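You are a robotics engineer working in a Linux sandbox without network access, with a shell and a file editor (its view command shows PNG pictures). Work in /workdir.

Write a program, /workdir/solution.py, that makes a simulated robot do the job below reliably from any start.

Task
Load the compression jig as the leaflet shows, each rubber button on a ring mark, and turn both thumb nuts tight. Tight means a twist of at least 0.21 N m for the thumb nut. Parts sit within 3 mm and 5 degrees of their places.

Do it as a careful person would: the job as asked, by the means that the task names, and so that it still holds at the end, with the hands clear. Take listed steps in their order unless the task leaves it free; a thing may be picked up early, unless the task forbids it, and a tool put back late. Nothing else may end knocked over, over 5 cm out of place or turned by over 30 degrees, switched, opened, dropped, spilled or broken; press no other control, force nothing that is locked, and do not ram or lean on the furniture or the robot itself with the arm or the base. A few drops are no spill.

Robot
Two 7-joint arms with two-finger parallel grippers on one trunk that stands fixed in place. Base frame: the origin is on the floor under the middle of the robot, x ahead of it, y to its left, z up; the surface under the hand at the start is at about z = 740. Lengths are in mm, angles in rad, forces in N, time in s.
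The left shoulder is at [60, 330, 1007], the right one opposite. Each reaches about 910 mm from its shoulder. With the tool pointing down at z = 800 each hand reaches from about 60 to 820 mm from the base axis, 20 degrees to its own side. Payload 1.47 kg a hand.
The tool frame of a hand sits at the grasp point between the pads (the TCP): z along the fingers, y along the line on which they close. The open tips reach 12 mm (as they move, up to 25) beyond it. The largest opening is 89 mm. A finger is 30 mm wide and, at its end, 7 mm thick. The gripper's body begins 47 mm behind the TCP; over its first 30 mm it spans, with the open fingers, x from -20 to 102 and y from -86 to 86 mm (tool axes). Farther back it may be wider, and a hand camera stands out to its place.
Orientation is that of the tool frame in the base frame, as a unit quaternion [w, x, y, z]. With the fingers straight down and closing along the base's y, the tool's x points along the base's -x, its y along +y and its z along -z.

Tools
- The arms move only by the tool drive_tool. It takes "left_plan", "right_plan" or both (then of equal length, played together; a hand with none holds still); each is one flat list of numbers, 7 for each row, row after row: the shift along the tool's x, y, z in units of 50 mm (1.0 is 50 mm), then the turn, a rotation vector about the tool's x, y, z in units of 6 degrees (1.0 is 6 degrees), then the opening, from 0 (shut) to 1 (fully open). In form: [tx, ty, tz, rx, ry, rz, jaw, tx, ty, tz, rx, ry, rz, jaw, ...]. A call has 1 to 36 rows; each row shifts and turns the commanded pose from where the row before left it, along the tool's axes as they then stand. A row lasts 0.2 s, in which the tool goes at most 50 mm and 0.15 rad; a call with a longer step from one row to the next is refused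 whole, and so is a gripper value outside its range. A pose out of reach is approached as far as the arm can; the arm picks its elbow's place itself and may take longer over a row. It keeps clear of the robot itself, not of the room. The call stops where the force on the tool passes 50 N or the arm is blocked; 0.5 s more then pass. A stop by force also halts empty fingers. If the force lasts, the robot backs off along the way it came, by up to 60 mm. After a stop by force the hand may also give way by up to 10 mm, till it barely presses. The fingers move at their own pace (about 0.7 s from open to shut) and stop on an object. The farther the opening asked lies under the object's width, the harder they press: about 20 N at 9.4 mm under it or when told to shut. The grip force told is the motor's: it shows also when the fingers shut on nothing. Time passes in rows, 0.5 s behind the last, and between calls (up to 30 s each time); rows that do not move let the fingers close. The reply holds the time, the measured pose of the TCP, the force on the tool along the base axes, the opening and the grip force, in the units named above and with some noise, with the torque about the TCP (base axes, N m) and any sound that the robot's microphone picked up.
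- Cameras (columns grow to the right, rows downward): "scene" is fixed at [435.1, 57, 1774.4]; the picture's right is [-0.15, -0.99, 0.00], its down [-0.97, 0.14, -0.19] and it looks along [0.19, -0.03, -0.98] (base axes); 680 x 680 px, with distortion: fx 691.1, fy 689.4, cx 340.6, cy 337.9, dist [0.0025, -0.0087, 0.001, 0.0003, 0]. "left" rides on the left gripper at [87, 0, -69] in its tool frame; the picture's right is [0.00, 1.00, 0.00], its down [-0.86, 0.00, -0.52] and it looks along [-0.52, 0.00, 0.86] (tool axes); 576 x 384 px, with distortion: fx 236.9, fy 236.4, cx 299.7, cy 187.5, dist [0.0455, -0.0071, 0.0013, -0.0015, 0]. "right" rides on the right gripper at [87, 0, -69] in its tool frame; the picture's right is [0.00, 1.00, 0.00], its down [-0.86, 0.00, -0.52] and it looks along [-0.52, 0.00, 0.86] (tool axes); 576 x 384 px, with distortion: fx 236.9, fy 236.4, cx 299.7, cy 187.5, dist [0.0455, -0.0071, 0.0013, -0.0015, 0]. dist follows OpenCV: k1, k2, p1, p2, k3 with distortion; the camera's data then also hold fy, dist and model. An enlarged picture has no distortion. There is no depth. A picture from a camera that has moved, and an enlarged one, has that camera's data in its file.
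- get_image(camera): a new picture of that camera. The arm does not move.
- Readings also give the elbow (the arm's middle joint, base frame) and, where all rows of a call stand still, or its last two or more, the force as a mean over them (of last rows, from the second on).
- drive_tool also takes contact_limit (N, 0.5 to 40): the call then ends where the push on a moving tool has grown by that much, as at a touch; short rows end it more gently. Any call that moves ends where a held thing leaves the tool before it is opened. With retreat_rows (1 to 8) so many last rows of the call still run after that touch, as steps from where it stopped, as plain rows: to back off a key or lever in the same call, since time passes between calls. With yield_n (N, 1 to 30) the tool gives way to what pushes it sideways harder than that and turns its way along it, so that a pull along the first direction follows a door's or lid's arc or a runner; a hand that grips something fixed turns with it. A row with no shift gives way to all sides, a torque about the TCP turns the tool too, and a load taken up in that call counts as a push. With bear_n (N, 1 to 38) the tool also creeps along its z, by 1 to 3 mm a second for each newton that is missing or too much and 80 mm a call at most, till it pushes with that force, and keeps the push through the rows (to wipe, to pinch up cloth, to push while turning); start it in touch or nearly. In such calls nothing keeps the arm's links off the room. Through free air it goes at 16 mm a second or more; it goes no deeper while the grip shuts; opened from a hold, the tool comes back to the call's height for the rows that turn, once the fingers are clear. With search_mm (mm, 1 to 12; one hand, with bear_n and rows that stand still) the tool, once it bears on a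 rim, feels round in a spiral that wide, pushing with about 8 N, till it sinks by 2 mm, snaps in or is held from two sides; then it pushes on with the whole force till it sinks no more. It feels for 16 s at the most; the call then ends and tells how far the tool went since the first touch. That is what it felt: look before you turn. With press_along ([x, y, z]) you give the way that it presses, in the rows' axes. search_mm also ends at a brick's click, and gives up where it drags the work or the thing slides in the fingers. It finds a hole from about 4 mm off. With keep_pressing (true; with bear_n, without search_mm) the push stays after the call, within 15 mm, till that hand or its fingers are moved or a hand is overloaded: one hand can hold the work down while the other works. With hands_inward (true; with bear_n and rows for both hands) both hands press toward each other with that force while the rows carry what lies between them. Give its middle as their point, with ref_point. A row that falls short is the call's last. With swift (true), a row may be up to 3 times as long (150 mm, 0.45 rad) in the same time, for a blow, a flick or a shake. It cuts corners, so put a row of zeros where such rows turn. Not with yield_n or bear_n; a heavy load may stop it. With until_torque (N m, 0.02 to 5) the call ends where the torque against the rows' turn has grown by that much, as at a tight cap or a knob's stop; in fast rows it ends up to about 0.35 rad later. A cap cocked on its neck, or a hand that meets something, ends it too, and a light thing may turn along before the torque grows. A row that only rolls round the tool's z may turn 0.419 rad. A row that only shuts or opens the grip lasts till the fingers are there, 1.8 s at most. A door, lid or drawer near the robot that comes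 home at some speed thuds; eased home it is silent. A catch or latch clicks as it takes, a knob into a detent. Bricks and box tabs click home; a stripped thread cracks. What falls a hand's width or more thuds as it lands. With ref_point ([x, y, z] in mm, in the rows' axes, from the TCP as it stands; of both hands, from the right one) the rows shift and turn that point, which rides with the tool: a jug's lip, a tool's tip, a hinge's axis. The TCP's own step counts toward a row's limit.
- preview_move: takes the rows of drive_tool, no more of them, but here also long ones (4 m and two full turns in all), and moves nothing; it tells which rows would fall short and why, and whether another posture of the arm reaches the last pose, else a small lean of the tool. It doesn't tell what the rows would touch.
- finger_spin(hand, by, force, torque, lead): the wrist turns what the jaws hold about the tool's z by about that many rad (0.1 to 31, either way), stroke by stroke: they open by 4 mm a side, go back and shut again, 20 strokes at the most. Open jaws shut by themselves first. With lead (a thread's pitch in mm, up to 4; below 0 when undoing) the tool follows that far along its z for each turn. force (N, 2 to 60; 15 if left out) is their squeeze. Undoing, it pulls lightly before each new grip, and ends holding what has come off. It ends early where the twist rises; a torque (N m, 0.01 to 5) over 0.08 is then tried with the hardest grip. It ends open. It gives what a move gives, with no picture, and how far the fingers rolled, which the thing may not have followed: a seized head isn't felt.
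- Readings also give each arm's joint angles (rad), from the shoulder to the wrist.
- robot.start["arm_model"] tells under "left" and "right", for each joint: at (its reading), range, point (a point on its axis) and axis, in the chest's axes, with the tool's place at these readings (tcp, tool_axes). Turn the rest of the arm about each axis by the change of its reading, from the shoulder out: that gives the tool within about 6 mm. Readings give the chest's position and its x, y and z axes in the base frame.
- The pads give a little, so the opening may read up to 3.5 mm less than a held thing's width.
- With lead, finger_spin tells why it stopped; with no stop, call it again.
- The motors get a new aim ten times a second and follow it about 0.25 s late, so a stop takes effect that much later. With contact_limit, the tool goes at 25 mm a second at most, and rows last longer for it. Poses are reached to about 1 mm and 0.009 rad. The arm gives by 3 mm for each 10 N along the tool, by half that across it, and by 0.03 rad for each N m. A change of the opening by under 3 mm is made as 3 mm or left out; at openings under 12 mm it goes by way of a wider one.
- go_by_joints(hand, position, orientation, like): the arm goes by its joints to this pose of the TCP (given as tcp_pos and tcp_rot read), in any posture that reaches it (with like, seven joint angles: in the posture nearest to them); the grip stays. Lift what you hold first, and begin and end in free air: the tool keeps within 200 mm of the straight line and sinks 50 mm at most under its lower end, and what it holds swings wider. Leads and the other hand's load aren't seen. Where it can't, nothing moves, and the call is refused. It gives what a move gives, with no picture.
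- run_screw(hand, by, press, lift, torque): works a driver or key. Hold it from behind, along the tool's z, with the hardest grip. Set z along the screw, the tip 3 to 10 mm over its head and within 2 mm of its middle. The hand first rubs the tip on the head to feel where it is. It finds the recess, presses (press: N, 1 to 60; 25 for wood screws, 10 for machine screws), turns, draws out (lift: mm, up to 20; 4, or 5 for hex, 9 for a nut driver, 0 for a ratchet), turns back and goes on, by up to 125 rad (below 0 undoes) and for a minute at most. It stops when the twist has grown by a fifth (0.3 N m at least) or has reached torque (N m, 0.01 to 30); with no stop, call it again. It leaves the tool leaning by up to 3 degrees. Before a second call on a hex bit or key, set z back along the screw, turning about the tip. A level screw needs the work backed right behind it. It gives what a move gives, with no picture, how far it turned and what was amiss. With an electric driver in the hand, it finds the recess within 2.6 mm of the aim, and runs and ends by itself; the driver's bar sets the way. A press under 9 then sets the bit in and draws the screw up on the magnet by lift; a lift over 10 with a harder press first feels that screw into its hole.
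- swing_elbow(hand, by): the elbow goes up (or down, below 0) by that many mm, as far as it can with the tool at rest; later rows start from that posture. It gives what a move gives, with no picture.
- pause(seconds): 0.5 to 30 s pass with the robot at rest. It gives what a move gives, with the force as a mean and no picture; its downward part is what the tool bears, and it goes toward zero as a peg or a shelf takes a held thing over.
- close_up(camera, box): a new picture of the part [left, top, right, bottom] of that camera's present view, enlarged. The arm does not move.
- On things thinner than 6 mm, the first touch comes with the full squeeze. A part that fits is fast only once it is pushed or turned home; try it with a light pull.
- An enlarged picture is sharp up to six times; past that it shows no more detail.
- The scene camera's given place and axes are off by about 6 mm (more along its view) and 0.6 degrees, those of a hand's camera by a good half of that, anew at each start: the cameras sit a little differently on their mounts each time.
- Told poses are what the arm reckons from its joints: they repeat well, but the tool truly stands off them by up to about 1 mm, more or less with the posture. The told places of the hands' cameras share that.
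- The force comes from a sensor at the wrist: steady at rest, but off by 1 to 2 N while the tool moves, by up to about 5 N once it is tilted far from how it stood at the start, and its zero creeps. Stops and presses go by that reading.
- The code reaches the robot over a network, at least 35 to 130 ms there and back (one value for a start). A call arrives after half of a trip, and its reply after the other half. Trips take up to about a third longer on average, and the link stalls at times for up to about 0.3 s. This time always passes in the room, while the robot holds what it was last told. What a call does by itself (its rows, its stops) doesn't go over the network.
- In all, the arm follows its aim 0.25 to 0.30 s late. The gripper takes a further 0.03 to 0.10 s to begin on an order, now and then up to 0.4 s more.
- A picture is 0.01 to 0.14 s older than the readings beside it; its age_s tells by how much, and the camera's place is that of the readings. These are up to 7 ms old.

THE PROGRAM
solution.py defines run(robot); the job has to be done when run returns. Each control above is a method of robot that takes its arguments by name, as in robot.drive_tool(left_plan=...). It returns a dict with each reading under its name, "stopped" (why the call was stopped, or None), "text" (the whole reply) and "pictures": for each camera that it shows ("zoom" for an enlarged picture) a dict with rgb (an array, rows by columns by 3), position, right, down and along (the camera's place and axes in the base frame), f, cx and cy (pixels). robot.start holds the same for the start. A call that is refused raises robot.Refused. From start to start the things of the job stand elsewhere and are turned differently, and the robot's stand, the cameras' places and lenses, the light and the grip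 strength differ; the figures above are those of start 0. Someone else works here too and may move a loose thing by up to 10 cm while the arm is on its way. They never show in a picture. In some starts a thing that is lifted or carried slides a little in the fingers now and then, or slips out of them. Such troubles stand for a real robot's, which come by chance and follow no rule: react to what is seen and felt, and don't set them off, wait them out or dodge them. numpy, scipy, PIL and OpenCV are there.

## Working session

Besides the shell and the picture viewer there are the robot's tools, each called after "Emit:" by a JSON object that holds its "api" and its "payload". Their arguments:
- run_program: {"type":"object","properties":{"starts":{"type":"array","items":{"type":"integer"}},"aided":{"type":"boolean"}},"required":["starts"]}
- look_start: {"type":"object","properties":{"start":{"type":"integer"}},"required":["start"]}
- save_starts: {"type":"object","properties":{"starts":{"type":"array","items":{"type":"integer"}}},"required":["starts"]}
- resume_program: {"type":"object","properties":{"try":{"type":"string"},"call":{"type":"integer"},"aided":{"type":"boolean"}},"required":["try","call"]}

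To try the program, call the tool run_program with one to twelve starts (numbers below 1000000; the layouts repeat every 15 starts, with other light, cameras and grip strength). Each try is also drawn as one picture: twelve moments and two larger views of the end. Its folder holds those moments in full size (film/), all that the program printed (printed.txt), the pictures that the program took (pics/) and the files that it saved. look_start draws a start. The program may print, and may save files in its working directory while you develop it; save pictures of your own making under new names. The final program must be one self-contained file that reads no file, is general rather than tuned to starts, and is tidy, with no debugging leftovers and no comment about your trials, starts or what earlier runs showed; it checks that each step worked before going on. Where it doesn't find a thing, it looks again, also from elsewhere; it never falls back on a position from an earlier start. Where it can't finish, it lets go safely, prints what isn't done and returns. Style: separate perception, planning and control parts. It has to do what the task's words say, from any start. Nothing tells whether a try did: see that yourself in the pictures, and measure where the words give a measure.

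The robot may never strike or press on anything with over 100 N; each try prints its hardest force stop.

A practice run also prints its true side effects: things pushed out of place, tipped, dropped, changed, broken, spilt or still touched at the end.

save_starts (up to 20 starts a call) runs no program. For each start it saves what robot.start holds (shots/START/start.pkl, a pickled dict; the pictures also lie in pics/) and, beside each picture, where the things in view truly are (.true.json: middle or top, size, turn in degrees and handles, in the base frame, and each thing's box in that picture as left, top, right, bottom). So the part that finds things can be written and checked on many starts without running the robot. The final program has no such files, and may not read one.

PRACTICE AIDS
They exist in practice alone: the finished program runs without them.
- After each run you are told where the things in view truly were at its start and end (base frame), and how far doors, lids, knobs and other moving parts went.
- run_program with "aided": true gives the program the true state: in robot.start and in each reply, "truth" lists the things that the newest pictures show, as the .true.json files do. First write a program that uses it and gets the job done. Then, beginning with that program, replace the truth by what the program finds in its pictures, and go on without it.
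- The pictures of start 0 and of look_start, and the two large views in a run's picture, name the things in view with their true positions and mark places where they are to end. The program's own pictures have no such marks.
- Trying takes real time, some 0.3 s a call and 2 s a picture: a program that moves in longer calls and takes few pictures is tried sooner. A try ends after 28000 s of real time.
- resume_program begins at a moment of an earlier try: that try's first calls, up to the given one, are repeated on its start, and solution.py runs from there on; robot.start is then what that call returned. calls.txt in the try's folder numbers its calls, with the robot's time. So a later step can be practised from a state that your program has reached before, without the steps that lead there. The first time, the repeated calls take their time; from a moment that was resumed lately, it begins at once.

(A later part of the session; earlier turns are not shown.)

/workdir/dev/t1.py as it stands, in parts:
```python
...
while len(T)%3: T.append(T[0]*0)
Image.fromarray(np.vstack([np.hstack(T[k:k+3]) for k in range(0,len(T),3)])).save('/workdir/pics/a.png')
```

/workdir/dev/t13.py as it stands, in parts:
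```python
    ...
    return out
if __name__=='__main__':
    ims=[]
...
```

```bash
cd /workdir; cat src/a_head.py src/f_job.py
```

```text
"""Load the compression jig as its leaflet shows and tighten both thumb nuts.

The file has four parts: perception (pictures to poses), planning (poses to
postures and paths), control (postures to robot calls) and the job itself.
Lengths are in mm and forces in N; headings and leans are in degrees.
"""
from contextlib import suppress
from copy import copy
from dataclasses import dataclass, field, replace
from itertools import combinations, product

import cv2
import numpy as np
from scipy import ndimage
from scipy.optimize import least_squares
from scipy.spatial.transform import Rotation

# ---------------------------------------------------------------------------
# The kit and the robot
# ---------------------------------------------------------------------------

LAYERS = ("black", "red", "green")      # the leaflet's order, from the base up
TABLE = 740.0
UP = np.array([0.0, 0.0, 1.0])


@dataclass(frozen=True)
class Shape:
    """Size of a round part; face and bore are the radii of its flat top."""
    radius: float
    height: float
    face: float
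    bore: float = 0.0


BUTTON = Shape(14.5, 12.5, 14.3)
SHAPES = {"black": BUTTON, "red": BUTTON, "green": BUTTON,
          "spacer": Shape(12.0, 9.4, 11.4, 6.2),
          "nut": Shape(15.0, 17.0, 14.2, 5.25)}
KNURL, COLLAR_RADIUS = 10.5, 8.9        # the height of a nut's knurl; under it is the collar
KIT = {"black": 3, "red": 3, "green": 3, "spacer": 6, "nut": 2, "plate": 3}

BASE_SIZE = (200.0, 76.0, 16.0)
PLATE_SIZE = (180.0, 46.0, 8.0)
LAYER_HEIGHT = BUTTON.height + PLATE_SIZE[2]
RACK_HEIGHT = 14.0
MARK_RADIUS = 16.2
MARKS = (-38.0, 0.0, 38.0)              # along the base or a plate
STUDS = (-72.0, 72.0)
STUD_RADIUS = 5.0
STUD_LENGTH = 73.5                      # above the base's top
PLATE_BORE, BLANK_BORE = 6.0, 5.3       # radii of a plate's holes, on its marked side and on the other
SLIDE = 8.0                             # how far a part may slide down in the jaws unnoticed


def height_of(kind):
    return PLATE_SIZE[2] if kind == "plate" else SHAPES[kind].height


def width_of(kind):
    return PLATE_SIZE[1] if kind == "plate" else 2 * SHAPES[kind].radius


def drums_of(kind):
    """A round part as cylinders: each one's radius, and how deep its two ends lie under the top."""
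    shape = SHAPES[kind]
    if kind == "nut":
        return [(shape.radius, 0.0, KNURL), (COLLAR_RADIUS, KNURL, shape.height)]
    return [(shape.radius, 0.0, shape.height)]


def tip_length(opening):
    """How far the fingers reach beyond the TCP; they swing on links."""
    return 25.1 - 56.0 + np.sqrt(56.0 ** 2 - ((opening - 17.0) / 2) ** 2)


def unit(degrees):
    """Level unit vector with this bearing."""
    angle = np.radians(degrees)
    return np.array([np.cos(angle), np.sin(angle), 0.0])


def bearing(vector):
    return float(np.degrees(np.arctan2(vector[1], vector[0])))


def wrap(degrees, period=360.0):
    return (degrees + period / 2) % period - period / 2


def apart(a, b):
    """Level distance between two points."""
    return float(np.hypot(a[0] - b[0], a[1] - b[1]))


def at_height(point, z):
    return np.array([point[0], point[1], z], float)


def turn(vector):
    return Rotation.from_rotvec(vector).as_matrix()


def turn_vector(matrix):
    return Rotation.from_matrix(matrix).as_rotvec()


@dataclass(frozen=True, eq=False)
class Pose:
    """A place and the axes (as columns) of a frame."""
    p: np.ndarray
    R: np.ndarray = field(default_factory=lambda: np.eye(3))

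    @staticmethod
    def level(point, yaw=0.0):
        return Pose(np.array(point, float), turn(UP * np.radians(yaw)))

    @property
    def yaw(self):
        return bearing(self.R[:, 0])

    @property
    def tilt(self):
        return float(np.degrees(np.arccos(np.clip(self.R[2, 2], -1, 1))))

    def __matmul__(self, other):
        return Pose(self.p + self.R @ other.p, self.R @ other.R)

    def inverse(self):
        return Pose(-self.R.T @ self.p, self.R.T)

    def shifted(self, shift):
        return Pose(self.p + shift, self.R)

    def turned(self, degrees):
        return Pose(self.p, turn(UP * np.radians(degrees)) @ self.R)

    def to_world(self, points):
        return self.p + np.asarray(points, float) @ self.R.T

    def to_local(self, points):
        return (np.asarray(points, float) - self.p) @ self.R

    def along(self, distance, above=0.0):
        return self.to_world([distance, 0.0, above])


@dataclass(eq=False)
class Thing:
    """A part as it was last seen; its pose is the middle of its top face. A mere hint of one has no score."""
    kind: str
    pose: Pose
    score: float = 1.0
    blank: bool = False                 # a plate with its unmarked side up

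    @property
    def p(self):
        return self.pose.p

    @property
    def floor(self):
        return self.p[2] - height_of(self.kind)

    @property
    def middle(self):
        return self.p - self.pose.R[:, 2] * height_of(self.kind) / 2

    @property
    def on_edge(self):
        return 25 < self.pose.tilt < 155

    def upright(self, floor):
        """The part as it would stand on a floor, where it is now."""
        return Thing(self.kind, Pose(at_height(self.middle, floor + height_of(self.kind))), self.score)

    def among(self, things, distance):
        return any(other.kind == self.kind and apart(other.p, self.p) < distance for other in things)


# ---------------------------------------------------------------------------
# The job
# ---------------------------------------------------------------------------

WORK_AREA = Grid((700.0, -45.0), (235.0, 430.0))
LOOKOUTS = [np.array([x, y, TABLE]) for x in (570.0, 780.0) for y in (-40.0, -310.0, 230.0)]
HOVER = 58.0                            # above a grip, for the last look at a part
SEATED = 2.4                            # the most that a button may be off its mark
PITCH = 1.5
TWIST = 0.3                             # N m, with a margin over what counts as tight
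LEAPFROG = 0.35                         # how far one nut may get ahead of the other
LONGEST_SPIN = 17.0                     # rad in one call
PATIENCE = 14                           # setbacks in a row without progress
TROUBLES = (Setback, ValueError, cv2.error)     # the last two arise where nothing can be fitted to a picture


class Job:
    def __init__(self, robot):
        self.link = Link(robot)
        self.hands = {side: Hand(self.link, side) for side in SHOULDERS}
        eye = View(self.link.lenses["scene"]).camera.p
        self.parking = {side: parking(side, eye, WORK_AREA) for side in SHOULDERS}
        self.bench = Bench()
        self.scene_mount = np.zeros(6)
        self.ready = False              # the jig is found and the cameras are squared
        self.origin = None              # where the part in the hand was taken from
        self.setbacks = 0

    @property
    def variation(self):
        """A number between -1 and 1 that changes with each setback, so that no look is just repeated."""
        return float(np.sin(2.4 * self.setbacks))

    # Getting about

    def move_to(self, hand, goal):
        way = route(hand.side, hand.stance, goal, hand.boxes, self.bench.points())
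        hand.follow(way, 26.0 if hand.held else 36.0)

    def travel(self, hand, goal):
        """Go to a place of work, with the other hand out of the way."""
        for other in self.hands.values():
            if other is not hand:
                self.park(other)
        self.move_to(hand, goal)
        hand.raise_elbow()

    def park(self, hand):
        if np.linalg.norm(hand.pose.p - self.parking[hand.side].p) > 15:
            self.move_to(hand, self.parking[hand.side])

    def park_both(self):
        for hand in self.hands.values():
            self.park(hand)

    # Looking

    def scene_close_up(self, points):
        return self.link.close_up("scene", View(self.link.lenses["scene"], self.scene_mount), points)

    def scene_view(self):
        self.park_both()
        length, width = WORK_AREA.half
        halves = [[at_height(WORK_AREA.middle, TABLE) + (x, y, 0) for x in (-length, length) for y in ends]
                  for ends in ((-width, 15), (-15, width))]
        return Mosaic([self.scene_close_up(corners) for corners in halves], self.scene_mount)

    def survey(self):
        """See what lies loose on the bench; where parts are lacking, follow up the hints of them."""
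        bench = self.bench
        view = self.scene_view()
        survey = survey_bench(view, WORK_AREA)
        bench.adopt(survey)
        for hint in survey.hints:
            if bench.lacks(hint.kind) and not bench.on_jig(hint) and bench.amended(hint):
                close = View(self.scene_close_up(surroundings(hint)), self.scene_mount)
                part = confirm_hint(close, hint, survey.white)
                if not part:
                    bench.doubted[hint] = None
                elif not part.among(bench.loose, 10.0) and bench.amended(part):
                    bench.loose.append(part)
        plate = bench.lacks("plate") and find_standing_plate(view, WORK_AREA, bench.newly_covered())
        if plate and bench.amended(plate) and self.topple(plate, plate):
            bench.doubted[plate] = None
            raise Setback("a plate stood on its edge and has been tipped over")

    def search(self, kind):
        """Look for a thing that the scene camera does not show, with the hands' cameras."""
        bench, doubtful = self.bench, []

        def fits(thing):
            return thing.kind == kind and (kind == "base" or not bench.on_jig(thing))

        for place in LOOKOUTS:
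            hand = self.hands["left" if place[1] > 0 else "right"]
            hand.opening = WIDE_OPEN
            heading = outward(hand.side, place) + 25 * self.variation
            self.travel(hand, camera_stance(hand.side, place, heading, 22, 280, 12))
            survey = survey_bench(hand.look(), Grid(place, 190))
            for thing in filter(fits, survey.things):
                if not thing.among(bench.doubted, 15.0):
                    return thing
                doubtful.append(thing)
            for hint in list(filter(fits, survey.hints))[:6]:
                if part := confirm_hint(hand.look(surroundings(hint)), hint, survey.white):
                    return part
        if not doubtful:
            raise Setback(f"no {kind} part is in sight")
        return max(doubtful, key=lambda thing: thing.score - sum(thing.among([other], 15.0) for other in bench.doubted))

    def find_jig(self):
        """Find the empty base, and use its ring marks to square all three cameras with the arms."""
        view = self.scene_view()
        survey = survey_bench(view, WORK_AREA)
        bases = [thing for thing in survey.things if thing.kind == "base" and not thing.among(self.bench.doubted, 10)]
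        self.bench.jig = (bases[0] if bases else self.search("base")).pose
        self.bench.adopt(survey)
        self.bench.take_stock()
        for hand in self.hands.values():
            if not hand.calibrated:
                self.calibrate(hand)
        if bases:
            self.scene_mount[:3] += view.told.R.T @ at_height(self.bench.jig.p - bases[0].p, 0.0)
        self.bench.doubted.clear()
        self.survey()
        self.bench.take_stock()
        self.ready = True

    def calibrate(self, hand):
        sightings = []
        inward = 1 if hand.side == "right" else -1
        jig = self.bench.jig
        for swing, lean in ((-60, 10), (20, 25), (85, 5)):
            heading = outward(hand.side, jig.p) + inward * swing + 15 * self.variation
            self.travel(hand, camera_stance(hand.side, jig.p, heading, lean, 215))
            view = hand.view()
            pose, share = locate_marks(view, jig, 20 if sightings else 40, (-3, 0, 3), (5, 5, 8, 0, 0, 3))
            if share < 0.6:
                self.bench.doubted.update({} if sightings else {Thing("base", jig): None})
                raise Setback("the jig's ring marks do not show")
            sightings.append((view, hand.pose, pose))
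            jig = Pose(at_height(pose.p, jig.p[2]), pose.R)
        mount, jig, miss = calibrate_mount(sightings, hand.width)
        if miss > 1.5:
            raise Setback("the views of the jig do not agree")
        hand.mount, hand.calibrated = mount, True
        hand.white = np.median([bench_colour(view, jig.p) for view, _, _ in sightings], axis=0)
        self.bench.jig = Pose(at_height(jig.p, TABLE + BASE_SIZE[2]), jig.R)

    def sight_jig(self, hand):
        """Stand over the jig and measure its place; returns the view."""
        bench = self.bench
        hand.opening = WIDE_OPEN
        self.travel(hand, camera_stance(hand.side, bench.jig.p, bench.jig.yaw - 90 + 10 * self.variation, 20, 220))
        view = hand.look(slab(bench.jig, (270, 110, 0)))
        jig, score = locate_jig(view, bench.jig, bench.level)
        if score < 0.35:
            jig, score = locate_jig(self.scene_view(), bench.jig, bench.level, 120, 30)
            bench.jig = jig if score > 0.35 else bench.jig
            raise Setback("the jig is no longer where it was")
        bench.jig = jig
        return view

    def inspect(self, hand):
        """Look down on the jig: where it stands, and what lies on its top layer."""
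        bench = self.bench
        view = self.sight_jig(hand)
        level = bench.level
        if level == len(LAYERS):
            slots = set(NUT_SLOTS.values())
            on_studs = {slot for slot in slots if nut_shows(view, bench.deck(level).along(slot.along), hand.white)}
            bench.gaps = {slot: bench.gaps.get(slot, 6.0) for slot in on_studs}
        elif bench.filled >= set(button_slots(level)) and locate_marks(view, bench.deck(level + 1), 3)[1] > 0.8:
            bench.filled.add(Slot("plate", level))
            return
        else:
            slots = set(spacer_slots(level) + button_slots(level))
            on_studs = {slot for slot in spacer_slots(level) if spacer_score(view, bench.seat(slot).p) > 0.3}
        bench.filled = bench.filled - slots | on_studs
        self.sort_deck(hand, view, slots)

    def sort_deck(self, hand, view, slots):
        """Tell the parts on the top layer that sit in their slots from those that lie astray, on it or beside it."""
        bench = self.bench
        deck, size = bench.deck(bench.level), PLATE_SIZE if bench.level else BASE_SIZE
        grid = Grid(deck.p, (90, 140), 0.7)

        def on_deck(thing):
            clear_of_studs = min(apart(thing.p, deck.along(stud)) for stud in STUDS) > 15
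            return clear_of_studs and outside_slab(deck, size, thing.p) == 0

        parts = list(filter(on_deck, find_round_parts(view, grid, deck.p[2], hand.white, 0.9)))
        known = parts + [bench.seat(slot) for slot in slots & bench.filled]
        hints = list(filter(on_deck, find_hints(view, grid, deck.p[2], hand.white, known)))
        hints += [hint for hint in find_hints(view, grid, TABLE, hand.white, known)
                  if 0 < outside_slab(deck, size, hint.p) and outside_slab(bench.jig, BASE_SIZE, hint.p) < 22]
< truncated lines 376-541 >
...         self.sight_load(hand, view)
        self.sight_stud(view, along)
        stance = carrying(hand.held, at_height(bench.seat(slot).p, end[2] + height_of(slot.kind) + 6), heading)
        for height in (4.0, 0.0):       # the second, short move takes out what the first one missed by
            hand.follow([stance.shifted(UP * height)], 6.0)

    def thread_on(self, hand, slot, heading):
        """Bring a spacer or a plate over the studs and lower it to its seat."""
        end, floor = self.bench.stud_end(0)[2], self.bench.seat(slot).floor
        for _ in range(2):
            self.aim_at_stud(hand, slot, heading)
            if any(hand.lower_to(end - 6, 1.5, limit) < 2.0 for limit in (5.0, 9.0)) or hand.seek_stud():
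                break
            if not self.pull_off(hand):
                break
        else:
            raise Setback(f"the {slot.kind} does not go onto the stud")
        if not any(hand.lower_to(floor + SLIDE, 3.5, limit) < 2.0 for limit in (7.0, 7.0, 10.0, 13.0)):
            raise Setback(f"the {slot.kind} does not go down to its seat")
        hand.lower_to(floor, 1.2, 5.0)
        hand.let_go()

    def start_nut(self, hand, slot, heading):
        """Set a nut over its stud's end and give it its first turns."""
        end = self.bench.stud_end(slot.along)[2]
        for _ in range(2):
            self.aim_at_stud(hand, slot, heading)
            hand.lower_to(end - 9, 1.0, 3.0)
            entered = hand.load.floor < end - 1.8 or hand.seek_stud()
            if entered and hand.load.floor > end - 7.5 or not self.pull_off(hand):
                break
        else:
            raise Setback("the nut does not go over its stud")
        self.bench.gaps[slot] = min(hand.load.floor, end - 3) - self.bench.deck(slot.level).p[2]
        hand.held = None
        self.spin(slot, LONGEST_SPIN)

    def fill(self, slot):
        """Bring a part to a slot, by way of a nearer place if no one grip serves at both ends."""
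        bench = self.bench
        self.clear_deck()
        if not bench.lying(slot.kind):
            self.survey()
        if not bench.lying(slot.kind):
            bench.loose.append(self.search(slot.kind))
        for _ in range(4):
            if move := plan_filling(bench, slot):
                break
            self.ease(plan_easing(bench, slot), bench.lying(slot.kind))
        else:
            raise Setback(f"no {slot.kind} part can be brought to the jig")
        hand = self.take(move)
        if hand.held.blank:
            hand, move = self.turn_over(hand, move.goal)
        ways = {"spacer": self.thread_on, "plate": self.thread_on, "nut": self.start_nut}
        ways.get(slot.kind, self.seat_button)(hand, slot, move.put.heading)
        bench.filled.add(slot)
        self.withdraw(hand)

    def spin(self, slot, angle):
        """Turn the nut between the jaws; tells how far it went and whether it is tight."""
        hand = self.hands[slot.side]
        reply = self.link.call("finger_spin", hand=hand.side, by=float(angle), lead=PITCH, torque=TWIST)
        hand.opening = hand.width
        rolled = float(reply["fingers rolled"])
        self.bench.gaps[slot] -= PITCH * rolled / (2 * np.pi)
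        return rolled, "torque" in (reply["stopped"] or "")

    def sight_nut(self, slot):
        """Stand over a nut on its stud and measure its place and height."""
        hand, nut = self.hands[slot.side], self.bench.seat(slot)
        hand.opening = open_for("nut") + 6
        stance = grasp_stance(nut, outward(hand.side, nut.p), 0.0)
        above = within_reach(hand.side, stance.shifted(UP * 26 - 6 * unit(stance.heading)))
        if apart(hand.pose.p, nut.p) < 12:
            hand.follow([above], 12.0)
        else:
            self.travel(hand, above)
        view = hand.look(column(nut.p, 25, nut.floor, nut.p[2] + 4))
        pose, score = locate_round_part(view, "nut", nut.pose, 9, (4, 4, 4, 0, 0, 0))
        if score < 0.4:
            raise Setback("the nut does not show on its stud")
        self.bench.gaps[slot] += pose.p[2] - nut.p[2]
        return Thing("nut", pose)

    def turn_nut(self, slot, nut, angle):
        hand = self.hands[slot.side]
        stance = grasp_stance(nut, outward(hand.side, nut.p), 0.0)
        hand.follow([stance.shifted(UP * 17), stance], 6.0)
        outcome = self.spin(slot, angle)
        hand.rise(22.0)
        return outcome

    # Parts that have tumbled, or lie in a tight place

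    def dislodge(self, thing, part=None):
        """Tip a part over or bring it into the open. Either way, it has to be looked for afresh."""
        part = part or self.examine(self.hands["left" if thing.p[1] > 0 else "right"], thing)
        if not (part.on_edge and self.topple(thing, part) or self.pluck(thing, part)):
            self.bench.doubted[thing] = None
            raise Setback(f"no finger can get at the {part.kind} part")
        raise Setback(f"the {part.kind} part lay awkwardly and has been moved")

    def topple(self, thing, part):
        """Tip a part from its edge onto its face, if there is room for that."""
        side, stroke = plan_topple(self.bench, thing, part)
        if side:
            hand = self.hands[side]
            self.approach(hand, stroke[0], 0.0)
            if hand.feel_to(stroke[1].p, 4.0, 4.0) < 3.0:
                hand.feel_to(stroke[3].p, 3.0, 6.0)
            hand.rise(30.0)
        return bool(side)

    def pluck(self, thing, part):
        """Carry a part into the open just as it lies, if there is a grip for that."""
        side, take, put = plan_pluck(self.bench, thing, part)
        if side:
            hand = self.hands[side]
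            self.approach(hand, take.shifted(UP * 45), PLUCK_OPENING)
            hand.feel_to(take.p, 3.0, 4.0)
            hand.set_opening(0.0)
            hand.feel_to(take.p + UP * 45, 5.0, 8.0)
            boxes = np.concatenate([hand.boxes, [((-26, -16, 10), (26, 16, 48))]])
            hand.follow(route(side, hand.stance, put.shifted(UP * 30), boxes, self.bench.points(without=thing)), 20.0)
            hand.feel_to(put.p, 2.5, 3.0)
            hand.set_opening(PLUCK_OPENING)
            hand.rise(35.0)
        return bool(side)

    def flip(self, hand):
        """Take the held nut, which is collar up, to an open place and turn it over there, a quarter turn at a time."""
        spot, heading = plan_flip(self.bench, hand.load, hand.side)
        if not spot:
            raise Setback("there is no room to turn the nut over")
        self.set_down(hand, spot, heading)
        for sweep in quarter_turns(spot, heading):
            hand.follow(sweep[-2:0:-1], 10.0)
            hand.feel_to(sweep[0].p, 2.5, 3.0)
            hand.set_opening(0.0)
            hand.follow(sweep[1:-1], 8.0)
            hand.feel_to(sweep[-1].p, 1.5, 3.0)
            hand.set_opening(open_for("nut"))
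        hand.rise(30.0)
        raise Setback("the nut lay collar up and has been turned over")

    def turn_over(self, giver, seat):
        """Pass a plate that lies blank side up to the other hand, face to face; returns that hand and its move."""
        taker = self.hands["right" if giver.side == "left" else "left"]
        move = plan_move(self.bench, seat, [seat], [taker.side])
        if not move:
            raise Setback("the other hand can't bring the plate to the jig")
        offer, take, taken = plan_handover(giver.side, giver.held, move.lean)
        self.travel(giver, replace(offer, lean=giver.stance.lean))
        giver.follow([offer])
        taker.opening = open_for("plate", 8.0)
        self.move_to(taker, drawn_back(take)[-1])
        taker.follow(drawn_back(take)[::-1], 20.0)
        taker.feel_to(take.p, 4.0, 5.0)
        taker.set_opening(0.0)
        if taker.grips(width_of("plate")):
            giver.let_go()
            taker.held, leaver, keeper = taken, giver, taker
        else:
            taker.set_opening(WIDE_OPEN)
            leaver, keeper = taker, giver
        leaver.follow(drawn_back(leaver.stance), 20.0)
        self.park(leaver)
        keeper.follow([replace(keeper.stance, lean=move.lean)])
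        if keeper is giver:
            raise Setback("the other hand did not get hold of the plate")
        return taker, move

    def ease(self, move, things):
        """Set one of the things aside by a move; with none, dislodge the first of them."""
        if move:
            return self.set_aside(move)
        if things[0].kind == "plate":
            raise Setback("no plate can be gripped")
        self.dislodge(things[0])

    # The steps

    def clear_deck(self):
        """Set aside what lies loose on the jig."""
        bench = self.bench
        while strays := bench.strays():
            self.ease(plan_aside(bench, strays), strays)

    def fill_all(self, slots):
        for slot in slots:
            if slot not in self.bench.filled:
                self.fill(slot)

    def draw_near(self):
        """Clear a lane and draw the jig by its studs until the hands can stand upright over them."""
        bench = self.bench
        for _ in range(12):
            if nut_margin(bench.jig) > LEAST_MARGIN - 1:
                return
            self.survey()
            shift = plan_drag(bench)
            lane = lane_of(bench.jig, shift)
            if not in_lane(bench, lane):
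                self.drag(shift)
                self.inspect(self.hands["left"])
            while blocking := in_lane(bench, lane):
                self.ease(plan_aside(bench, blocking, lane), blocking)
        raise Setback("the jig does not come within reach")

    def drag(self, shift):
        hands = self.hands.values()
        for hand in hands:
            stance = stud_stance(self.bench, hand.side)
            hand.opening = 28.0
            self.move_to(hand, stance.shifted(UP * 50))
            if hand.feel_to(stance.p, 5.0, 5.0) > 4:
                raise Setback("a finger met something beside a stud")
        self.set_openings(0.0)
        if not all(hand.grips(2 * STUD_RADIUS) for hand in hands):
            raise Setback("the jaws did not close on the studs")
        starts = {hand: hand.pose.p for hand in hands}
        for share in (0.3, 0.7, 1.0):
            plans = {hand.side: hand.shift_rows(starts[hand] + share * shift - hand.pose.p, 3.0) for hand in hands}
            self.link.drive(plans, contact_limit=20)
        moved = np.mean([hand.pose.p - starts[hand] for hand in hands], axis=0)
        self.bench.jig = self.bench.jig.shifted(at_height(moved, 0.0))
        self.set_openings(28.0)
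        for hand in hands:
            self.withdraw(hand)

    def set_openings(self, opening):
        for hand in self.hands.values():
            hand.opening = opening
        self.link.drive({side: hand.still_rows(1) for side, hand in self.hands.items()})

    def load_layer(self, level):
        """Spacers, buttons and, once a look has borne these out, the plate."""
        bench = self.bench
        slots = spacer_slots(level) + button_slots(level)
        for _ in range(3):
            self.fill_all(slots)
            self.inspect(self.hands["left"])
            if bench.filled >= set(slots):
                break
        else:
            raise Setback(f"the {LAYERS[level]} layer does not come right")
        self.fill_all([Slot("plate", level)])
        if locate_marks(self.sight_jig(self.hands["left"]), bench.deck(level + 1), 3)[1] < 0.5:
            bench.filled.remove(Slot("plate", level))
            raise Setback("the plate does not lie on its buttons")

    def fit_nut(self, slot):
        """Put a nut on its stud and run it down to the top plate."""
        self.fill_all([slot])
        for _ in range(5):
            nut = self.sight_nut(slot)
            gap = self.bench.gaps[slot]
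            if gap < 1.0 or self.turn_nut(slot, nut, min(2 * np.pi * (gap - 0.3) / PITCH, LONGEST_SPIN))[1]:
                return
        raise Setback("the nut does not run down its stud")

    def tighten(self):
        """Turn the higher nut just past the other, so that the plates stay level, until neither gives any more."""
        gaps, tight = self.bench.gaps, set()
        for _ in range(40):
            slot = max(set(NUT_SLOTS.values()) - tight, key=gaps.get)
            nut = self.sight_nut(slot)
            travel = gaps[slot] - min(gaps.values()) + LEAPFROG
            rolled, firm = self.turn_nut(slot, nut, 2 * np.pi * min(travel / PITCH, 1.0))
            tight = tight if rolled < 0.6 else set()
            tight |= {slot} if firm else set()
            if len(tight) == len(NUT_SLOTS):
                return
        raise Setback("the nuts do not get tight")

    def proceed(self):
        """Do whatever is still to be done."""
        bench = self.bench
        if not self.ready:
            self.find_jig()
        if bench.level == 0:
            self.fill_all(spacer_slots(0))
        while bench.level < len(LAYERS):
            self.draw_near()
            self.load_layer(bench.level)
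        for slot in NUT_SLOTS.values():
            self.fit_nut(slot)
        self.tighten()
        self.park_both()

    # Keeping on

    def free_hands(self):
        for hand in self.hands.values():
            holds = hand.held and hand.grips(width_of(hand.held.kind))
            if holds and (not self.bench.on_jig(hand.load) or self.pull_off(hand)):
                self.set_down(hand, self.origin, self.origin.pose.yaw)
            elif hand.opening == 0:
                hand.held = None
                hand.set_opening(min(max(hand.width + 2 * JAW_PLAY, 20.0), WIDE_OPEN))
        self.park_both()

    def recover(self):
        """Free the hands and look at everything afresh."""
        self.free_hands()
        if self.ready:
            self.inspect(self.hands["right" if self.setbacks % 2 else "left"])
            self.survey()

    def work(self):
        """Tells whether the job got done."""
        most_filled = stalled = 0
        while stalled < PATIENCE:
            try:
                if self.setbacks:
                    self.recover()
                self.proceed()
                return True
            except TROUBLES as setback:
                print("Setback:", setback)
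                self.setbacks += 1
                stalled = 1 if len(self.bench.filled) > most_filled else stalled + 1
                most_filled = max(most_filled, len(self.bench.filled))
        return False

    def give_up(self):
        """Leave things safely, and say what is not done."""
        for _ in range(3):
            with suppress(*TROUBLES):
                self.free_hands()
                break
        missing = [f"{self.bench.wanting(kind)} {kind}" for kind in KIT if self.bench.wanting(kind)]
        print("Not done: the nuts are not tight; parts not in the jig:", ", ".join(missing) or "none")


def run(robot):
    job = Job(robot)
    if not job.work():
        job.give_up()
```

```bash
cd /workdir; sed -n 190,370p src/f_job.py
```

```text
            return clear_of_studs and outside_slab(deck, size, thing.p) == 0

        parts = list(filter(on_deck, find_round_parts(view, grid, deck.p[2], hand.white, 0.9)))
        known = parts + [bench.seat(slot) for slot in slots & bench.filled]
        hints = list(filter(on_deck, find_hints(view, grid, deck.p[2], hand.white, known)))
        hints += [hint for hint in find_hints(view, grid, TABLE, hand.white, known)
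                  if 0 < outside_slab(deck, size, hint.p) and outside_slab(bench.jig, BASE_SIZE, hint.p) < 22]
        confirmed = filter(None, (confirm_hint(view, hint, hand.white) for hint in hints if bench.wanting(hint.kind)))
        bench.hints = [hint for hint in confirmed if not hint.among(known, 10.0)]
        bench.loose = [thing for thing in bench.loose if not bench.on_jig(thing)]
        for part in parts:
            part.pose = locate_round_part(view, part.kind, part.pose, 2, (2, 2, 0, 0, 0, 0))[0]
            seated = {slot for slot in slots if part.among([bench.seat(slot)], SEATED)}
            bench.filled |= seated
            bench.loose += [] if seated else [part]

    def sight_loose(self, hand, thing):
        """Where a loose part is exactly, if it plainly lies as it should, and which other parts show round it."""
        view = hand.look()
        if thing.kind == "plate":
            return locate_plate(view, thing.pose), []
        found, others = locate_upright(view, thing, hand.white)
        if found and found.kind == "nut":
            lying = locate_resting(hand.look(surroundings(found)), found, 10)
            found = found if lying.pose.tilt < 20 else None
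        return found, others

    def examine(self, hand, thing):
        """Look straight down at a round part that is not plain to see; returns it as it lies."""
        bench = self.bench
        hand.opening = WIDE_OPEN
        self.travel(hand, camera_stance(hand.side, thing.p, outward(hand.side, thing.p) + 30 * self.variation, 16, 215))
        known = [other for other in bench.loose + list(map(bench.seat, bench.filled))
                 if other is not thing and other.kind != "plate" and other.floor >= thing.floor - 2]
        view = hand.look(surroundings(thing, 58.0))
        part = locate_tumbled(view, thing, hand.white, known) or locate_upright(view, thing, hand.white)[0]
        if not part:
            bench.doubted[thing] = None
            raise Setback(f"the {thing.kind} part is no longer where it was")
        return part

    def sight_load(self, hand, view):
        """Measure how the held part lies in the jaws."""
        load = hand.load
        if load.kind == "plate":
            pose, score = locate_marks(view, load.pose, 10, (0,), (3, 3, 3, 0.5, 3, 1), PLATE_CIRCLES)
        else:
            pose, score = locate_held_part(view, load, unit(hand.stance.heading))
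        if score < 0.15:
            raise Setback(f"the {load.kind} part does not lie square in the hand")
        hand.held = Thing(load.kind, hand.pose.inverse() @ pose)

    def sight_stud(self, view, along):
        """Correct the jig's place by the end of one stud."""
        expected = self.bench.stud_end(along)
        end, score = locate_stud(view, expected, 15, 6)
        if score < (0.25 if apart(end, expected) < 2.5 else 0.45):
            raise Setback("the stud does not show")
        self.bench.jig = self.bench.jig.shifted(end - expected)

    # Handling parts

    def take(self, move):
        """Look closely at the part of a move and pick it up; one that has tumbled is set right instead."""
        hand, bench, planned = self.hands[move.side], self.bench, move.thing
        hover = grasp_stance(planned, move.take.heading, move.lean, move.take.draw).shifted(UP * HOVER)
        self.approach(hand, hover, open_for(planned.kind, move.take.draw))
        thing, others = self.sight_loose(hand, planned)
        if thing:
            return self.grip(move, thing, others)
        if planned.kind == "plate":
            bench.doubted[planned] = None
            raise Setback("the plate is no longer where it was")
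        part = self.examine(hand, planned)
        if part.on_edge:
            self.dislodge(planned, part)
        thing = part.upright(planned.floor)
        if apart(thing.p, planned.p) > 12:
            bench.doubted[planned] = thing
            raise Setback(f"the {planned.kind} part is not where it seemed to be")
        self.approach(hand, hover, open_for(planned.kind))
        self.grip(move, thing, others)
        if part.pose.tilt > 90:
            self.flip(hand)
        return hand

    def approach(self, hand, stance, opening):
        hand.opening = opening
        self.travel(hand, within_reach(hand.side, stance, 8.0))

    def grip(self, move, thing, others):
        hand, bench, kind = self.hands[move.side], self.bench, thing.kind
        heading = move.take.heading
        bench.mishaps.append((thing.p, heading))
        heading += wrap(thing.pose.yaw - heading, 180) if kind == "plate" else 0.0
        stance = grasp_stance(thing, heading, move.lean, move.take.draw)
        if any(clearance(stance, hand.boxes, thing_points(other)) < 0.5 for other in others):
            raise Setback(f"something lies too close to the {kind} part")
        hand.follow([within_reach(hand.side, stance.shifted(UP * rise), 3.0) for rise in (45, height_of(kind) + 5)], 16)
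        if hand.feel_to(stance.p, 2.5, 4.0) > 2.5:
            raise Setback(f"a finger met something beside the {kind} part")
        hand.set_opening(0.0)
        if not hand.grips(width_of(kind)):
            raise Setback(f"the jaws did not close on the {kind} part")
        bench.mishaps.pop()
        bench.loose.remove(move.thing)
        hand.held = gripped(thing, hand.stance)
        self.origin = Thing(kind, Pose.level(hand.load.p, heading))
        hand.rise(24.0)
        return hand

    def set_down(self, hand, goal, heading):
        """Stand the held part on what lies at a place, and let go."""
        self.travel(hand, carrying(hand.held, goal.p + UP * (SLIDE + 8), heading))
        hand.lower_to(goal.floor, 2.0, 3.0)
        hand.let_go()
        self.bench.loose.append(goal)
        hand.rise(26.0)

    def set_aside(self, move):
        self.set_down(self.take(move), move.goal, move.put.heading)

    def present(self, hand, top, heading):
        """Hold the part higher than the studs and beside its place, so that the camera sees both."""
        top = at_height(top, self.bench.stud_end(0)[2] + height_of(hand.held.kind) + 14)
        self.travel(hand, within_reach(hand.side, carrying(hand.held, top, heading)))

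    def withdraw(self, hand):
        """Rise straight up until the empty fingers are above the studs."""
        hand.rise(max(self.bench.stud_end(0)[2] + 34 - hand.pose.p[2], 16.0))

    def pull_off(self, hand):
        """Lift the held part gently until it is above the studs; tells whether it came free."""
        height = self.bench.stud_end(0)[2] + 10 - hand.load.floor
        return height < 2 or hand.feel_to(hand.pose.p + UP * height, 2.5, 10.0) > -4

    def seat_button(self, hand, slot, heading):
        bench = self.bench
        self.present(hand, bench.seat(slot).p - (14 + hand.stance.lean) * unit(heading), heading)
        deck = bench.deck(slot.level)
        free = [other.along for other in button_slots(slot.level) if other not in bench.filled]
        marks = np.concatenate([column(deck.along(mark), MARK_RADIUS + 8, deck.p[2], deck.p[2]) for mark in free])
        view = hand.look(np.concatenate([marks, column(hand.load.p, 22, hand.load.floor, hand.load.p[2])]))
        self.sight_load(hand, view)
        circles = tuple(circle for circle in MARK_CIRCLES if circle.along in free)
        seen, share = locate_marks(view, deck, 7, (0,), (3, 3, 0, 0, 0, 1), circles)
        if share < 0.35:
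            raise Setback("the ring mark does not show")
        stance = carrying(hand.held, seen.along(slot.along, BUTTON.height), heading)
        above = within_reach(hand.side, replace(stance, p=at_height(stance.p, hand.pose.p[2])), 3.0)
        hand.follow([above, stance.shifted(UP * (SLIDE + 8))], 14)
        if hand.feel_to(stance.p, 2.0, 3.0) > SLIDE:
            raise Setback("the button met something on its way down")
        hand.let_go()

    def aim_at_stud(self, hand, slot, heading):
        """Measure the held part against a stud's end, and stand with it right above its place."""
        bench = self.bench
        if slot.kind == "plate":
            heading += wrap(bench.jig.yaw - heading, 180)
            along = max(STUDS, key=lambda stud: bench.stud_end(stud) @ unit(heading))
            self.present(hand, bench.seat(slot).p + (44 + 4 * self.variation) * bench.jig.R[:, 1], heading)
            self.sight_load(hand, hand.look())
            heading += wrap(hand.stance.heading - hand.load.pose.yaw, 180)
            end = bench.stud_end(along)
            view = hand.look(column(end, 22, end[2] - 18, end[2]))
        else:
            along = slot.along
            self.present(hand, bench.seat(slot).p - (18 + 0.4 * hand.stance.lean) * unit(heading), heading)
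            end, load = bench.stud_end(along), hand.load
            view = hand.look(np.concatenate([column(load.p, 20, load.floor - 4, load.p[2]),
                                             column(end, 13, end[2] - 18, end[2])]))
            self.sight_load(hand, view)
        self.sight_stud(view, along)
        stance = carrying(hand.held, at_height(bench.seat(slot).p, end[2] + height_of(slot.kind) + 6), heading)
        for height in (4.0, 0.0):       # the second, short move takes out what the first one missed by
            hand.follow([stance.shifted(UP * height)], 6.0)

    def thread_on(self, hand, slot, heading):
        """Bring a spacer or a plate over the studs and lower it to its seat."""
        end, floor = self.bench.stud_end(0)[2], self.bench.seat(slot).floor
```

```bash
cd /workdir; ls runs/044_start6012/pics | grep png | tr '\n' ' '; echo; sed -n '355,480p' runs/044_start6012/calls.txt | cut -c1-110
```

```text
000_left.png 000_right.png 000_scene.png 004_zoom.png 005_zoom.png 009_left.png 013_left.png 016_left.png 022_right.png 025_right.png 029_right.png 032_zoom.png 033_zoom.png 037_right.png 045_zoom.png 058_right.png 067_zoom.png 079_zoom.png 080_zoom.png 099_zoom.png 103_left.png 111_zoom.png 121_right.png 129_zoom.png 137_right.png 145_zoom.png 154_zoom.png 158_left.png 165_left.png 166_zoom.png 178_zoom.png 182_right.png 190_zoom.png 202_left.png 210_zoom.png 222_right.png 230_zoom.png 237_right.png 245_zoom.png 252_right.png 261_zoom.png 263_zoom.png 264_zoom.png 268_right.png 275_zoom.png 284_zoom.png 287_left.png 295_left.png 296_zoom.png 306_zoom.png 311_right.png 318_zoom.png 330_left.png 337_zoom.png 349_right.png 356_zoom.png 363_right.png 371_zoom.png 378_right.png 385_zoom.png 394_zoom.png 397_left.png 404_left.png 405_zoom.png 416_zoom.png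 419_left.png 420_zoom.png 427_zoom.png 436_zoom.png 442_zoom.png 446_right.png 447_zoom.png 454_zoom.png 462_zoom.png 467_zoom.png 471_zoom.png 479_zoom.png 486_zoom.png 494_zoom.png 501_zoom.png 509_zoom.png 516_zoom.png 524_zoom.png 531_zoom.png 
355 647.7 s drive_tool
356 648.6 s swing_elbow
357 648.7 s get_image
358 648.9 s close_up
359 651.5 s drive_tool
360 652.7 s drive_tool
361 654.9 s drive_tool
362 656.0 s drive_tool
363 658.0 s drive_tool
364 659.0 s drive_tool
365 660.4 s drive_tool
366 664.0 s drive_tool
367 665.1 s swing_elbow
368 665.2 s close_up
369 667.8 s drive_tool
370 668.7 s swing_elbow
371 668.7 s get_image
372 668.9 s close_up
373 672.3 s drive_tool
374 674.7 s drive_tool
375 675.8 s drive_tool
376 677.2 s drive_tool
377 680.1 s drive_tool
378 681.0 s swing_elbow
379 681.1 s close_up
380 682.8 s drive_tool
381 684.0 s drive_tool
382 686.6 s drive_tool
383 747.1 s finger_spin
384 748.4 s drive_tool
385 751.4 s drive_tool
386 751.5 s close_up
387 753.6 s drive_tool
388 804.5 s finger_spin
389 805.9 s drive_tool
390 808.7 s drive_tool
391 808.8 s close_up
392 813.1 s drive_tool
393 816.7 s drive_tool
394 817.8 s swing_elbow
395 817.9 s get_image
396 818.1 s close_up
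397 821.2 s drive_tool
398 823.6 s drive_tool
399 824.6 s drive_tool
400 826.0 s drive_tool
401 828.5 s drive_tool
402 829.4 s swing_elbow
403 829.4 s close_up
404 831.3 s drive_tool
405 832.5 s drive_tool
406 835.5 s drive_tool
407 898.8 s finger_spin
408 900.0 s drive_tool
409 903.2 s drive_tool
410 903.4 s close_up
411 905.5 s drive_tool
412 923.4 s finger_spin
413 924.9 s drive_tool
414 926.9 s drive_tool
415 926.9 s close_up
416 931.2 s drive_tool
417 935.6 s drive_tool
418 936.5 s swing_elbow
419 936.6 s close_up
420 938.6 s drive_tool
421 945.7 s finger_spin
422 947.1 s drive_tool
423 951.4 s drive_tool
424 955.6 s drive_tool
425 956.5 s swing_elbow
426 956.6 s close_up
427 958.6 s drive_tool
428 975.1 s finger_spin
429 976.5 s drive_tool
430 980.7 s drive_tool
431 985.0 s drive_tool
432 985.9 s swing_elbow
433 985.9 s close_up
434 988.0 s drive_tool
435 1006.6 s finger_spin
436 1008.0 s drive_tool
437 1012.2 s drive_tool
438 1016.5 s drive_tool
439 1017.4 s swing_elbow
440 1017.4 s close_up
441 1019.5 s drive_tool
442 1037.2 s finger_spin
443 1038.7 s drive_tool
444 1042.9 s drive_tool
445 1047.1 s drive_tool
446 1048.0 s swing_elbow
447 1048.1 s close_up
448 1050.3 s drive_tool
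449 1058.3 s finger_spin
450 1059.7 s drive_tool
451 1063.9 s drive_tool
452 1068.1 s drive_tool
453 1069.0 s swing_elbow
454 1069.1 s close_up
455 1071.2 s drive_tool
456 1079.4 s finger_spin
457 1081.0 s drive_tool
458 1087.0 s drive_tool
459 1091.3 s drive_tool
460 1092.2 s swing_elbow
461 1092.2 s close_up
462 1094.3 s drive_tool
463 1122.2 s finger_spin
464 1123.6 s drive_tool
465 1127.9 s drive_tool
466 1132.1 s drive_tool
467 1133.0 s swing_elbow
468 1133.1 s close_up
469 1135.2 s drive_tool
470 1151.3 s finger_spin
471 1152.8 s drive_tool
472 1157.0 s drive_tool
473 1161.2 s drive_tool
474 1162.1 s swing_elbow
475 1162.2 s close_up
476 1164.3 s drive_tool
477 1175.9 s finger_spin
478 1177.3 s drive_tool
479 1181.5 s drive_tool
```

```bash
cd /workdir; cat > /tmp/m.py <<'E'
import sys, cv2, numpy as np
def sheet(files, cols, size, out='pics/a.png'):
    ims=[]
    for f in files:
        im=cv2.imread(f)
        s=size/max(im.shape[:2]); im=cv2.resize(im,None,fx=s,fy=s,interpolation=cv2.INTER_AREA)
        c=np.zeros((size,size,3),np.uint8); c[:im.shape[0],:im.shape[1]]=im
        cv2.putText(c,f.split('/')[-1][:-4],(5,20),0,0.6,(0,0,255),2)
        ims.append(c)
    while len(ims)%cols: ims.append(np.zeros_like(ims[0]))
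    cv2.imwrite(out,np.vstack([np.hstack(ims[i:i+cols]) for i in range(0,len(ims),cols)]))
if __name__=='__main__':
    sheet(sys.argv[3:], int(sys.argv[1]), int(sys.argv[2]))
E
cp /tmp/m.py dev/sheet.py
d=runs/044_start6012/pics; python dev/sheet.py 4 400 $d/{394,416,427,436,442,454,462,467,471,479,486,494,501,509,516,524}_zoom.png
```

```text
(no output)
```

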